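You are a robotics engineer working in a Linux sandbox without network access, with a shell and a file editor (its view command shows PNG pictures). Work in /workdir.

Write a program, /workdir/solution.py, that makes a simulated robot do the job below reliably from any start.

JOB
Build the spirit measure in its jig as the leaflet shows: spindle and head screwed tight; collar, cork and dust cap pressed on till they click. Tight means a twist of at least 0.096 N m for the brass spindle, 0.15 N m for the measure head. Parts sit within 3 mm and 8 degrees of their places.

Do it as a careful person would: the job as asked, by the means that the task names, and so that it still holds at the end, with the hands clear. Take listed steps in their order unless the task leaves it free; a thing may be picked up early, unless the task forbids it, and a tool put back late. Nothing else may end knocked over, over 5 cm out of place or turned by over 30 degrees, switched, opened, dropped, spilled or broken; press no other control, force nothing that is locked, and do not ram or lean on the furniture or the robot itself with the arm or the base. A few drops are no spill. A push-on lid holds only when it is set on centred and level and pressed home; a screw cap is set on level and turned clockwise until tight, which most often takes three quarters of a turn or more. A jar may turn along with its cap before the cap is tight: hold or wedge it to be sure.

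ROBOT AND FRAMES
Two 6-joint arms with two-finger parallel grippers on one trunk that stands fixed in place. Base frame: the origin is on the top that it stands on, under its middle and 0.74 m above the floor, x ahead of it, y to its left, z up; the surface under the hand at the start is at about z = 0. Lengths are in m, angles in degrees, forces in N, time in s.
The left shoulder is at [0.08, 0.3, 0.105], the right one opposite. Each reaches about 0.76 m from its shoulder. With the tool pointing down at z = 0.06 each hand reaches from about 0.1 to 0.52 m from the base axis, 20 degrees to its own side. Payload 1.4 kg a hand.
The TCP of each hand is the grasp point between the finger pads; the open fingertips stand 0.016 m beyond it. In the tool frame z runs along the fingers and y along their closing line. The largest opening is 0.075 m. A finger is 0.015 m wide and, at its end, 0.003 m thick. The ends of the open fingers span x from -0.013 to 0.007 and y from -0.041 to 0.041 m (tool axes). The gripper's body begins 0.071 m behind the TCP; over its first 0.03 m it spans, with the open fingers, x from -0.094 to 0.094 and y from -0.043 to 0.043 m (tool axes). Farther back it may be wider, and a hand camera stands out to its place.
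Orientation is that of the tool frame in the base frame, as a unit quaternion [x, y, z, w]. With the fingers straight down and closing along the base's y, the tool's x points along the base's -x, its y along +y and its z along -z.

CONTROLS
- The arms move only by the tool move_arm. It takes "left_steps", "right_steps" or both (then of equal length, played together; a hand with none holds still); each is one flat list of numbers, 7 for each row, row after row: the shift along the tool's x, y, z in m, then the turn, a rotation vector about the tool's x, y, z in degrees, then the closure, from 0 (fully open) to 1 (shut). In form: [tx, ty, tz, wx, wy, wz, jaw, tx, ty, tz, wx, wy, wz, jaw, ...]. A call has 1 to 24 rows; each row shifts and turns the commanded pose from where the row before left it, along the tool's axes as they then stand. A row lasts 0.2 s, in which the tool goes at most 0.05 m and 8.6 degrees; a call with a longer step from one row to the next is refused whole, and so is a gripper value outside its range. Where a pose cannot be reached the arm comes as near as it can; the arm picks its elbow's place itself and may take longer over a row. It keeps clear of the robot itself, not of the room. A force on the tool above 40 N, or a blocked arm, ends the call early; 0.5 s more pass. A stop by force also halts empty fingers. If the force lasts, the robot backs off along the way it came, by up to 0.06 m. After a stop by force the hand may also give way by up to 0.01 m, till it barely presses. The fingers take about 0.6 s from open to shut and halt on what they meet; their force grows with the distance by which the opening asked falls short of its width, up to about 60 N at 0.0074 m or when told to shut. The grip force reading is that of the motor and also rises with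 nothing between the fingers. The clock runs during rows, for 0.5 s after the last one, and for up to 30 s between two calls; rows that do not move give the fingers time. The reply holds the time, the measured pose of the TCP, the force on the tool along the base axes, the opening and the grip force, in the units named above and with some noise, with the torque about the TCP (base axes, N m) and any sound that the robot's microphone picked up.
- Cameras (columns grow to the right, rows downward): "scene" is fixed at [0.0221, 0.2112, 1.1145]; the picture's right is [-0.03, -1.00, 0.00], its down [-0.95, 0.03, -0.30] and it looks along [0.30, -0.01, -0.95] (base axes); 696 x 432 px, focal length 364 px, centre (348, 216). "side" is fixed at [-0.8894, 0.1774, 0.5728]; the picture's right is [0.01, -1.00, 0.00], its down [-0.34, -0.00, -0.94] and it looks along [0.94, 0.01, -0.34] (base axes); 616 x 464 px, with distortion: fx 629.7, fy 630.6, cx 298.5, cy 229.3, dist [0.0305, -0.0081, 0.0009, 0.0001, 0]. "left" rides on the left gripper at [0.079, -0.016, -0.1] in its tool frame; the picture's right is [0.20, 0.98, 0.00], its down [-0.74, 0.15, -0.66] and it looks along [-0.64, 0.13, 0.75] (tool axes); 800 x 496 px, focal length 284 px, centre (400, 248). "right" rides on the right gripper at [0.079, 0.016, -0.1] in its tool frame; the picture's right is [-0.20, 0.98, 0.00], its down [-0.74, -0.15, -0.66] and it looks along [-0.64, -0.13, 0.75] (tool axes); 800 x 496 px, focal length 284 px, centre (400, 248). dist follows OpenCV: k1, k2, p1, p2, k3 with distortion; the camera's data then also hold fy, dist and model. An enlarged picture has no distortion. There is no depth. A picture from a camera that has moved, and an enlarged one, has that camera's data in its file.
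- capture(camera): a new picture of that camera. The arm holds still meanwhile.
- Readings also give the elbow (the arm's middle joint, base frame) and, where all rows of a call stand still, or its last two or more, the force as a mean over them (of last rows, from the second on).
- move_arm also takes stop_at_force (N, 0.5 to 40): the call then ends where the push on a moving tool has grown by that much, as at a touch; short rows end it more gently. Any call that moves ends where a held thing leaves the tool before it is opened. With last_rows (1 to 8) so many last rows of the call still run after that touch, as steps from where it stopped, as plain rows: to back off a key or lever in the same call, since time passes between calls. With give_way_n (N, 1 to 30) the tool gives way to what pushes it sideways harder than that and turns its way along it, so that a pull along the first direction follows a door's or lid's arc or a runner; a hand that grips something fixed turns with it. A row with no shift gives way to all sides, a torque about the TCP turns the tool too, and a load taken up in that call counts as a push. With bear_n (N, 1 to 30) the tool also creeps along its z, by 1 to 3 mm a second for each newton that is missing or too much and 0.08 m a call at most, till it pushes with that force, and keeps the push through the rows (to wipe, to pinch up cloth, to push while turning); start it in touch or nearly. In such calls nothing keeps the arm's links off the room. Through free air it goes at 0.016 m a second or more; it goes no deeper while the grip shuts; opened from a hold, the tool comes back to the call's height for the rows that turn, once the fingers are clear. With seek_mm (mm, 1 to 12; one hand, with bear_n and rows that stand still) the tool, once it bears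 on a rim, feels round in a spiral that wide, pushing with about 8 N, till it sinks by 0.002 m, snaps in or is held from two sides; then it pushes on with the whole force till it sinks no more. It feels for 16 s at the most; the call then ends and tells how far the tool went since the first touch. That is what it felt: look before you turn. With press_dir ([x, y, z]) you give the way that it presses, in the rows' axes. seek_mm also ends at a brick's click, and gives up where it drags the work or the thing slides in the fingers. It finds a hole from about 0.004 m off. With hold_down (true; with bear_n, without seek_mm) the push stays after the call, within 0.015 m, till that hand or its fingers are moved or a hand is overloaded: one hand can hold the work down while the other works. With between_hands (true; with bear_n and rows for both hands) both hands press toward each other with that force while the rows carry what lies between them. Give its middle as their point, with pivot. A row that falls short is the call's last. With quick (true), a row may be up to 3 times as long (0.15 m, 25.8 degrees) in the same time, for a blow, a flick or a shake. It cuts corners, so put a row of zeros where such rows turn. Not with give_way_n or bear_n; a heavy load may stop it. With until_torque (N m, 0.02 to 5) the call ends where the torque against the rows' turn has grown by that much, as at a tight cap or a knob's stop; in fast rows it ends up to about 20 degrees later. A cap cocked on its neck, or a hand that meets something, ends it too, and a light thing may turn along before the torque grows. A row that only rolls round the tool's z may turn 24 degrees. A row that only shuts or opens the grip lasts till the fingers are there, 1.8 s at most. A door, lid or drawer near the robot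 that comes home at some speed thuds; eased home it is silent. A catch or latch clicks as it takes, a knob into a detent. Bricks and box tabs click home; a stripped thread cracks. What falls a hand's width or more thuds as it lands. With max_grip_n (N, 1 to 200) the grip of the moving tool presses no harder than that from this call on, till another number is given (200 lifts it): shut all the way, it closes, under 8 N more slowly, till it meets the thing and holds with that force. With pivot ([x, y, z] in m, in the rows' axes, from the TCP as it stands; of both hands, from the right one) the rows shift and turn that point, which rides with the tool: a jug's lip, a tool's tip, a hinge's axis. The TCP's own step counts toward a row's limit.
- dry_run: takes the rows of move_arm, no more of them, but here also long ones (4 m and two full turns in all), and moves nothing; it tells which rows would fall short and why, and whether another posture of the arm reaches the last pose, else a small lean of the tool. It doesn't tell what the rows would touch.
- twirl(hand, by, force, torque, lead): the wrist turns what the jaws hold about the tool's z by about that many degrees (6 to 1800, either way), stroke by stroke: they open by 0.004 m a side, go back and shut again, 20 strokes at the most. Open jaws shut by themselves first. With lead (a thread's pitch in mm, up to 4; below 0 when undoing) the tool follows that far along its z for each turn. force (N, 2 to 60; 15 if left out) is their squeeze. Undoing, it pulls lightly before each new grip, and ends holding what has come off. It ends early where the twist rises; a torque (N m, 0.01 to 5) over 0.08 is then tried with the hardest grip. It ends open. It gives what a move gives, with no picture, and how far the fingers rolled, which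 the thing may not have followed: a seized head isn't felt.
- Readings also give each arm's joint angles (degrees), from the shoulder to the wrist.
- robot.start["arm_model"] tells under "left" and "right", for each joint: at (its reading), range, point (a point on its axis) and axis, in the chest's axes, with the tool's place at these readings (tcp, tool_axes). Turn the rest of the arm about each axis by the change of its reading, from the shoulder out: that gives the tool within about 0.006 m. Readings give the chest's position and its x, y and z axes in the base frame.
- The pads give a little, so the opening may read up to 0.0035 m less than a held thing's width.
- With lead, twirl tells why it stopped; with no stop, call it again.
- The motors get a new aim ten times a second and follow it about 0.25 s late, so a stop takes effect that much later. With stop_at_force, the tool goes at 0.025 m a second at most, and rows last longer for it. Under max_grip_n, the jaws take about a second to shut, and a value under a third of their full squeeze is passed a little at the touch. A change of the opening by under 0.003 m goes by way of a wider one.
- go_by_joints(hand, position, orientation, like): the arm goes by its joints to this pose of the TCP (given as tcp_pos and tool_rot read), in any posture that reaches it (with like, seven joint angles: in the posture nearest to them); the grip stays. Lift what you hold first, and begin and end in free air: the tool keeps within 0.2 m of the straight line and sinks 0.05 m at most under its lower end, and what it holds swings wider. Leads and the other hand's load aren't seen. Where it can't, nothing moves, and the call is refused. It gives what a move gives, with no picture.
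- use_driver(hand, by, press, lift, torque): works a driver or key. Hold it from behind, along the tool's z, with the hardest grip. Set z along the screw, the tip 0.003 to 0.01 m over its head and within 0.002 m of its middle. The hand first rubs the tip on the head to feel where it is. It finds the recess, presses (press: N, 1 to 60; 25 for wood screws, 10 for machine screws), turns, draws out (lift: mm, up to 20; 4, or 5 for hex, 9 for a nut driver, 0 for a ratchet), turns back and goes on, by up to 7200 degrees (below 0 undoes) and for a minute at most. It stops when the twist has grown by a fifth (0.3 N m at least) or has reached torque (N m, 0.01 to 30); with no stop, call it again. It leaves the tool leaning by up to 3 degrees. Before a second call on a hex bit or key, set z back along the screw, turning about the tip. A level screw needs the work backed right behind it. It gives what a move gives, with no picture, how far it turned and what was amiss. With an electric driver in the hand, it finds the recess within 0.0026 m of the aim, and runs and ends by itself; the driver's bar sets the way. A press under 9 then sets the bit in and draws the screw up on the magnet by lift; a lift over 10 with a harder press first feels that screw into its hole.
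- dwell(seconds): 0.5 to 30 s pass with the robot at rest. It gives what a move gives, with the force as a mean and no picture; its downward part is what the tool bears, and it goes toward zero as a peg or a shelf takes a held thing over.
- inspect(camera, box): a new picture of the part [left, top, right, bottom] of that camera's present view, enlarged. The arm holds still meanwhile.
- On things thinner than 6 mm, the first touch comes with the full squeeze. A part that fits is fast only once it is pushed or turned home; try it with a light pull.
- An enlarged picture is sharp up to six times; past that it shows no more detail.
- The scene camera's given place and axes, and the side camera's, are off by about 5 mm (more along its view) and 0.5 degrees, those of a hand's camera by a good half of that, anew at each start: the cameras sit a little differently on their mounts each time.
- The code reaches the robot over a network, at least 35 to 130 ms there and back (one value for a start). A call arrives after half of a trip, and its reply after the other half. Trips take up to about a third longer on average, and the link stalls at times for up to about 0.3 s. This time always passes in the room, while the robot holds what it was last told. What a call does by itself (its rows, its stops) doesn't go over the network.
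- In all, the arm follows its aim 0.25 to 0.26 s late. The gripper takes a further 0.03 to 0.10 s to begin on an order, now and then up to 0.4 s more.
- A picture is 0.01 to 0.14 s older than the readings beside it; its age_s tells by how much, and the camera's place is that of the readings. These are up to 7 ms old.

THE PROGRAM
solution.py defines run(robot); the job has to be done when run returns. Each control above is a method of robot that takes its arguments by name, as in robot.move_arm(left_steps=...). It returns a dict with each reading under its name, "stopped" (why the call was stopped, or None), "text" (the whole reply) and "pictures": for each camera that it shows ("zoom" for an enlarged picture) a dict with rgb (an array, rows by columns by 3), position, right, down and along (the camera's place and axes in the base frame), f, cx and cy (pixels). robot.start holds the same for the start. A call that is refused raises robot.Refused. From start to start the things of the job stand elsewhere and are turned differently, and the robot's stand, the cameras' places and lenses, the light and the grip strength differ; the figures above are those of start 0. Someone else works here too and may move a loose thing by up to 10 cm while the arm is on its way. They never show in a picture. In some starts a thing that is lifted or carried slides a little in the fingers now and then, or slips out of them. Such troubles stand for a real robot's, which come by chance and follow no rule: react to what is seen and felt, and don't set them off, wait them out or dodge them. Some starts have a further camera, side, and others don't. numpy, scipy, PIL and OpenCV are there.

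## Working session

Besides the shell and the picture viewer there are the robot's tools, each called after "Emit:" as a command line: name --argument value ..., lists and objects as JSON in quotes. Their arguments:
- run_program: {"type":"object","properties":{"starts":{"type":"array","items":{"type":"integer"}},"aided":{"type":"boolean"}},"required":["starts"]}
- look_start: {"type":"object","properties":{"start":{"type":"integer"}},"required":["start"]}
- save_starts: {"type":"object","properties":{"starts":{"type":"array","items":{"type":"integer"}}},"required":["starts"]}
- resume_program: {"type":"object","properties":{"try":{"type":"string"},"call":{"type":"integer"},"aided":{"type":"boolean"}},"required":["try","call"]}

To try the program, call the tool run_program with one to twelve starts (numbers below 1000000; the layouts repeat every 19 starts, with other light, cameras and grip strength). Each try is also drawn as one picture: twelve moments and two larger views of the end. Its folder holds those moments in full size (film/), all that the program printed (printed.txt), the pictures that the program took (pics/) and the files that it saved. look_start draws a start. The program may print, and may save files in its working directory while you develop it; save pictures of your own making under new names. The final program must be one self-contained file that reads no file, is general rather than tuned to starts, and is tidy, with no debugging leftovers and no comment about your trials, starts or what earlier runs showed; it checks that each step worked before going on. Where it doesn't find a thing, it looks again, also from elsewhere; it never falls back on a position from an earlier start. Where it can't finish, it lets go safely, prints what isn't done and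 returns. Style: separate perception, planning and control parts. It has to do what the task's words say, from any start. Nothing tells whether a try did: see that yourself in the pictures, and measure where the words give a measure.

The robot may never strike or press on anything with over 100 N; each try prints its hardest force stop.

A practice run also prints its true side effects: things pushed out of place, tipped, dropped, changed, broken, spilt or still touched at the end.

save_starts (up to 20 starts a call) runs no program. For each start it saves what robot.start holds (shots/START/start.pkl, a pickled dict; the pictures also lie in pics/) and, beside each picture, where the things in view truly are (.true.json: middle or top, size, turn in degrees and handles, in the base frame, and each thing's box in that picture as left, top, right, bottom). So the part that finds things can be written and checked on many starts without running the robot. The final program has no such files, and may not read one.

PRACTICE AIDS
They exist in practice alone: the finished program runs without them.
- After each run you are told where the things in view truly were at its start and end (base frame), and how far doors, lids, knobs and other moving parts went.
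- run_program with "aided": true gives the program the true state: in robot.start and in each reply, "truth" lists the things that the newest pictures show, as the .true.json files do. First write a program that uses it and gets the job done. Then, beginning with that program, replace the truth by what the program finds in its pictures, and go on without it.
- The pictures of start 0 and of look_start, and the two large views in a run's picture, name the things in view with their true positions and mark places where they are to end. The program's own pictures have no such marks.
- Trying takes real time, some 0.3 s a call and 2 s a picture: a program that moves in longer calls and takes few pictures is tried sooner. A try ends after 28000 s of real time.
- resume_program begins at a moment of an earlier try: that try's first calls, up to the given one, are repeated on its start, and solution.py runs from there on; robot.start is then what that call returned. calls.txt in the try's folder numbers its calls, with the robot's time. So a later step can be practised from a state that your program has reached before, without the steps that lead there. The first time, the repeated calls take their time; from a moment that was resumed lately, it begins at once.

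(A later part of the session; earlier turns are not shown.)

```bash
cd /workdir && for r in runs/041*; do echo $r; sed -n '/checkpoint ready/,$p' $r/notes.txt | grep -v "seen:\|checkpoint\|check \|lower" | cut -c1-140; done | head -260
```

```text
runs/041_start224
  142 grasp right 72.00 10.98 grip 55.32
[26]   152 locate measure head 0.78 [ 3.07 -1.29 -0.23] z -0.42
[27]   152 locate measure head 0.89 [ 0.42  0.03 -0.13] z -0.55
  152 reach [ 28.74  -3.16 -26.41]
  158       play 14 q [73.72 28.51  8.81] corner [ 785.77 -159.61   57.79]
[28]   158 locate measure head 0.51 [0.49 0.01 0.57] z 0.02
  158 reach [ 2.21 -1.41  8.1 ]
  160       play 3 q [73.18 27.99  7.38] corner [ 790.17 -159.93   74.32]
  160 reach [-0.67 -0.39 -8.15]
  161       play 3 q [73.64 27.61  7.89] corner [ 789.69 -159.86   69.95]
  161 reach [-0.27 -0.56 -3.76]
  162       play 3 q [73.7  26.91  8.12] corner [ 790.58 -160.33   74.24]
  162 reach [-1.01  0.08 -8.06]
  164       play 3 q [75.16 25.39  9.61] corner [ 789.3  -160.36   62.23]
  164 reach [ 0.09 -0.14  3.99]
  165       play 3 q [75.  25.   9.7] corner [ 790.02 -160.67   67.16]
  165 reach [-0.5   0.31 -0.95]
  167       play 2 q [74.51 26.4   9.2 ] corner [ 788.69 -161.13   63.2 ]
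  167 shut measure head 0.20 45.40
  167 FAILURE the fingers missed the measure head
  167    true measure head [0.0, 0.062] yaw -75.00 tilt 0 [0.78, -0.159]
  168       play 1 q [74.4  26.59  9.1 ] corner [ 788.62 -161.14   63.39]
[29]   175 attitude measure head 0.84 275 0.89 19.14 rests lean 1.91 [ 781.19 -158.95   31.05] low -0.64
  175 grasp right 72.00 11.06 grip 55.06
[31]   190 locate measure head 0.79 [ 2.63 -0.63 -0.36] z -0.30
[32]   190 locate measure head 0.89 [ 0.34  0.01 -0.01] z -0.30
  190 reach [ 29.28  -0.83 -39.09]
  196       play 14 q [72.39 31.71  7.31] corner [ 783.18 -159.1    53.96]
[33]   196 locate measure head 0.51 [0.42 0.36 0.09] z -0.22
  196 reach [ 4.39 -0.41 -0.26]
  198       play 3 q [74.1  29.51  5.73] corner [ 789.64 -157.54   56.6 ]
  198 reach [-0.74 -0.69 -2.9 ]
  199       play 3 q [73.75 30.28  5.51] corner [ 788.92 -158.58   55.2 ]
  199 reach [ 0.14  0.2  -1.48]
  201       play 2 q [73.68 30.4   5.41] corner [ 788.86 -158.24   55.45]
  201 shut measure head 8.50 24.40
[34]   204 held measure head 0.52 [61.14  0.07 27.57] [ 0.57  0.07 -0.98] [-54.45   0.13]
  222    true measure head [0.0, 0.062] yaw -36.00 tilt 0 [0.27, 0.132]
  238       play 13 q [71.02 32.12  8.43] corner [ 780.52 -157.66   63.61]
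  239   call 135 move_arm None ['right hand out of reach, approached as far as the arm can: row 1 (row 1: the arm is stretched; short by 0.0
  239 out [10.2, 75.3, 0.0, 19.3, 12.4, 87.7, 1.6]
  240 back [10.2, 70.1, 0.0, 37.7, 7.3, 87.7, 1.6]
  240 relaxed [10.28 67.88 38.11  5.14 -2.31  1.59] [ 776.17 -158.02   65.88]
  241 out [10.3, 78.3, 0.0, 17.0, 15.5, 87.7, 1.6]
  242 back [10.3, 70.2, 0.0, 35.2, 7.5, 87.7, 1.7]
  243 relaxed [10.3  69.49 36.82  6.83 -2.3   1.68] [ 774.13 -158.02   49.66]
  244       play 1 q [69.01 37.83  6.33] corner [ 773.26 -158.46   49.37]
runs/041_start281
  125 grasp right 72.00 10.98 grip 55.38
[24]   135 locate measure head 0.78 [-1.43 -3.13 -0.15] z -0.41
[25]   135 locate measure head 0.87 [ 0.33 -0.03 -0.09] z -0.50
  139 reach [ 29.29   1.63 -23.75]
  142       play 13 q [71.32 33.51  6.39] corner [ 782.55 -164.57   54.29]
[26]   142 locate measure head 0.05 [-0.12 -0.14 -0.05] z -0.54
[27]   142 wider measure head 0.63 [-1.15  6.78  0.68]
  142 reach [ 4.59  8.31 10.1 ]
  144       play 3 q [70.78 33.89  4.59] corner [ 784.06 -155.86   65.13]
  144 reach [2.46 0.35 1.3 ]
  146       play 2 q [71.24 32.92  5.09] corner [ 785.15 -156.74   65.53]
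  146 shut measure head 0.00 45.70
  146 FAILURE the fingers missed the measure head
  146    true measure head [0.0, 0.062] yaw -75.00 tilt 0 [0.78, -0.159]
  148       play 1 q [71.11 33.19  4.89] corner [ 785.13 -157.59   65.5 ]
[28]   153 attitude measure head 0.84 273 0.92 19.50 rests lean 1.90 [ 779.85 -161.93   30.59] low -1.10
  153 grasp right 72.00 10.85 grip 55.52
[30]   170 locate measure head 0.79 [ 2.23  3.56 -0.25] z -0.64
[31]   170 locate measure head 0.86 [ 0.47 -0.18 -0.  ] z -0.65
  170 reach [ 29.61   3.3  -40.71]
  175       play 13 q [71.7  32.84  6.54] corner [ 782.5  -159.54   54.39]
[32]   175 locate measure head 0.50 [ 0.3  -1.02  0.32] z -0.33
  175 reach [ 3.94 -0.63 -2.25]
  177       play 3 q [72.81 32.    5.29] corner [ 786.11 -159.94   51.85]
  177 reach [1.29 0.86 2.24]
  178       play 3 q [73.22 31.31  5.4 ] corner [ 786.91 -158.86   52.01]
  178 reach [ 0.33 -0.05  2.08]
  180       play 2 q [72.81 31.72  5.03] corner [ 787.08 -158.51   55.48]
  180 shut measure head 8.00 39.00
[33]   184 held measure head 0.53 [62.34  0.06 29.08] [4.9  0.06 0.66] [-54.39   0.23]
  200    true measure head [0.0, 0.062] yaw -36.00 tilt 0 [0.269, 0.132]
  216       play 12 q [70.64 32.03  7.92] corner [ 782.28 -161.37   69.21]
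  217   call 126 move_arm None ['right hand out of reach, approached as far as the arm can: row 1 (row 1: the arm is stretched; short by 0.0
  217 out [10.1, 75.5, 0.0, 20.1, 13.0, 88.2, 1.7]
  218 back [10.1, 69.4, 0.0, 38.6, 6.7, 88.2, 1.7]
  219 relaxed [10.05 66.33 39.8   3.57 -1.77  1.7 ] [ 776.94 -163.01   75.95]
  220 out [10.1, 75.3, 0.0, 23.7, 11.8, 88.2, 1.7]
  220 back [10.1, 70.5, 0.0, 36.9, 7.5, 88.2, 1.7]
  221 relaxed [10.09 68.5  37.42  6.01 -1.77  1.7 ] [ 775.76 -162.71   58.87]
  222       play 1 q [68.42 37.4   6.01] corner [ 775.89 -162.88   59.97]
runs/041_start319
  142 grasp right 72.00 11.15 grip 55.42
[24]   152 locate measure head 0.87 [ 2.99 -4.15  0.73] z 0.44
[25]   152 locate measure head 0.90 [ 0.36  0.03 -0.09] z 0.35
  156 reach [ 29.99   2.62 -18.86]
  159       play 13 q [72.02 30.62  8.02] corner [ 784.91 -163.25   64.01]
[26]   159 locate measure head 0.51 [0.4  2.91 2.5 ] z 2.85
  159 reach [4.51 3.19 5.66]
  161       play 3 q [73.66 28.55  6.96] corner [ 789.16 -157.9    64.28]
  161 reach [-0.34 -0.36  4.85]
  162       play 3 q [73.4  27.39  8.6 ] corner [ 788.25 -157.97   71.12]
  162 reach [ 0.55 -0.47 -1.98]
  164       play 2 q [73.25 27.72  8.38] corner [ 788.2  -158.49   71.  ]
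  164 shut measure head 0.10 22.80
  164 FAILURE the fingers missed the measure head
  164    true measure head [0.0, 0.062] yaw -75.00 tilt 0 [0.78, -0.159]
  166       play 1 q [74.09 25.99  9.28] corner [ 789.12 -158.41   71.27]
  169       play 14 q [61.33 44.2   3.29] corner [ 768.76 -162.54  103.77]
[27]   172 attitude measure head 0.84 276 0.91 19.34 rests lean 1.85 [ 780.9  -162.13   31.18] low -0.49
  172 grasp right 72.00 10.82 grip 54.94
[29]   187 locate measure head 0.83 [ 2.71 -0.39  0.07] z 0.26
[30]   187 locate measure head 0.87 [ 0.45  0.05 -0.1 ] z 0.16
  187 reach [ 30.18  -2.55 -39.63]
  193       play 14 q [73.65 28.19  8.71] corner [ 786.75 -160.18   60.76]
  193 SHORT [-0.11 -0.79  2.38 -1.05  0.07 -0.17]
[31]   193 locate measure head 0.60 [0.57 0.33 1.11] z 1.27
  193 reach [ 1.12 -1.9  -7.62]
  194       play 3 q [75.51 26.1   8.49] corner [ 790.28 -162.5    54.97]
  194 reach [-1.07  1.32  0.12]
  197       play 2 q [74.8 27.5  7.8] corner [ 789.62 -162.95   55.1 ]
  197 shut measure head 9.00 20.70
[32]   200 held measure head 0.61 [60.93  0.11 28.46] [1.78 0.11 0.99] [-54.36   0.01]
  218    true measure head [0.0, 0.062] yaw -37.00 tilt 0 [0.27, 0.134]
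  234       play 12 q [70.58 32.3   8.21] corner [ 781.71 -162.62   67.5 ]
  235   call 128 move_arm None ['right hand out of reach, approached as far as the arm can: row 1 (row 1: the arm is stretched; short by 0.0
  235 out [10.0, 76.4, 0.0, 17.2, 13.4, 87.9, 1.4]
  235 back [10.0, 70.2, 0.0, 37.3, 7.8, 87.9, 1.4]
  236 relaxed [ 9.93 67.4  38.31  5.02 -2.05  1.34] [ 777.14 -163.54   70.02]
  237 out [10.0, 78.1, 0.0, 18.2, 14.8, 87.9, 1.4]
  238 back [9.9, 71.3, 0.0, 35.7, 9.6, 87.9, 1.4]
  238 relaxed [ 9.96 68.52 37.99  6.98 -2.01  1.35] [ 772.62 -164.4    50.81]
  240       play 1 q [68.22 38.21  7.29] corner [ 771.78 -164.73   51.89]
runs/041_start338
  143 grasp right 70.00 10.98 grip 54.77
[24]   153 locate measure head 0.85 [ 4.88 -0.27  0.22] z -0.18
[25]   153 locate measure head 0.86 [ 0.5   0.03 -0.15] z -0.34
  153 grasp right 72.00 10.88 grip 55.47
[27]   164 locate measure head 0.84 [0.15 0.23 0.07] z -0.26
[28]   164 locate measure head 0.90 [-0.01 -0.01  0.  ] z -0.26
  164 reach [ 27.35  -0.01 -31.83]
  170       play 13 q [72.21 31.91  7.9 ] corner [ 782.46 -161.25   50.38]
[29]   170 locate measure head 0.52 [1.   0.59 0.6 ] z 0.33
  170 reach [ 5.36  0.65 11.09]
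  171       play 3 q [71.92 32.01  5.7 ] corner [ 787.08 -160.23   61.64]
  171 reach [2.2  0.58 5.04]
  173       play 3 q [71.13 33.59  3.88] corner [ 787.98 -159.66   65.76]
  173 reach [1.32 0.19 0.89]
  175       play 2 q [71.38 33.08  4.1 ] corner [ 788.52 -159.42   66.2 ]
  175 shut measure head 0.30 45.00
  175 FAILURE the fingers missed the measure head
  175    true measure head [0.0, 0.062] yaw -75.00 tilt 0 [0.78, -0.159]
  176       play 1 q [71.05 33.67  3.89] corner [ 787.69 -158.8    66.09]
[30]   182 attitude measure head 0.85 275 0.90 19.66 rests lean 1.79 [ 781.05 -160.76   30.5 ] low -1.15
  182 grasp right 70.00 10.92 grip 54.86
[32]   197 locate measure head 0.85 [2.14 1.01 0.2 ] z -0.29
[33]   197 locate measure head 0.88 [ 0.39  0.01 -0.05] z -0.34
  197 grasp right 72.00 10.96 grip 55.47
[35]   208 locate measure head 0.83 [ 0.09 -0.51 -0.26] z -0.61
[36]   208 locate measure head 0.91 [ 0.23  0.01 -0.09] z -0.70
  208 reach [ 26.95  -0.51 -42.87]
  213       play 13 q [71.72 32.83  7.34] corner [ 781.88 -160.36   51.19]
[37]   213 locate measure head 0.53 [0.37 0.44 0.42] z -0.28
  213 reach [5.97 0.17 0.75]
  215       play 3 q [71.71 34.29  3.87] corner [ 785.99 -159.9    52.37]
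  215 reach [2.71 0.35 1.71]
  216       play 3 q [71.92 34.21  2.41] corner [ 788.99 -159.11   56.24]
  216 reach [-0.24  0.15 -2.2 ]
  218       play 3 q [71.96 34.18  2.41] corner [ 789.04 -159.11   56.08]
  218 reach [-0.29  0.15 -2.04]
  220       play 2 q [71.8  34.5   2.18] corner [ 788.95 -159.24   56.29]
  220 shut measure head 8.70 27.70
[38]   223 held measure head 0.63 [64.35 -0.17 26.2 ] [ 2.57 -0.17 -1.4 ] [-54.73   0.28]
  242    true measure head [0.0, 0.062] yaw -37.00 tilt 0 [0.27, 0.134]
  258       play 14 q [71.53 30.03  8.93] corner [ 784.04 -157.27   70.75]
  259   call 139 move_arm None ['right hand out of reach, approached as far as the arm can: row 1 (row 1: the arm is stretched; short by 0.0
  259 out [10.2, 76.6, 0.0, 16.4, 13.5, 88.1, 1.3]
  260 back [10.2, 69.0, 0.0, 36.4, 6.5, 88.0, 1.3]
  260 relaxed [10.2  67.01 37.51  5.1  -1.99  1.32] [ 778.63 -158.11   80.35]
  261 out [10.2, 77.1, 0.0, 17.9, 14.1, 88.0, 1.3]
  262 back [10.2, 71.7, 0.0, 35.0, 8.9, 88.0, 1.3]
  263 relaxed [10.22 68.93 36.32  6.71 -2.02  1.32] [ 776.64 -158.11   59.61]
  264       play 1 q [69.14 36.02  7.2 ] corner [ 776.18 -157.73   57.86]
```

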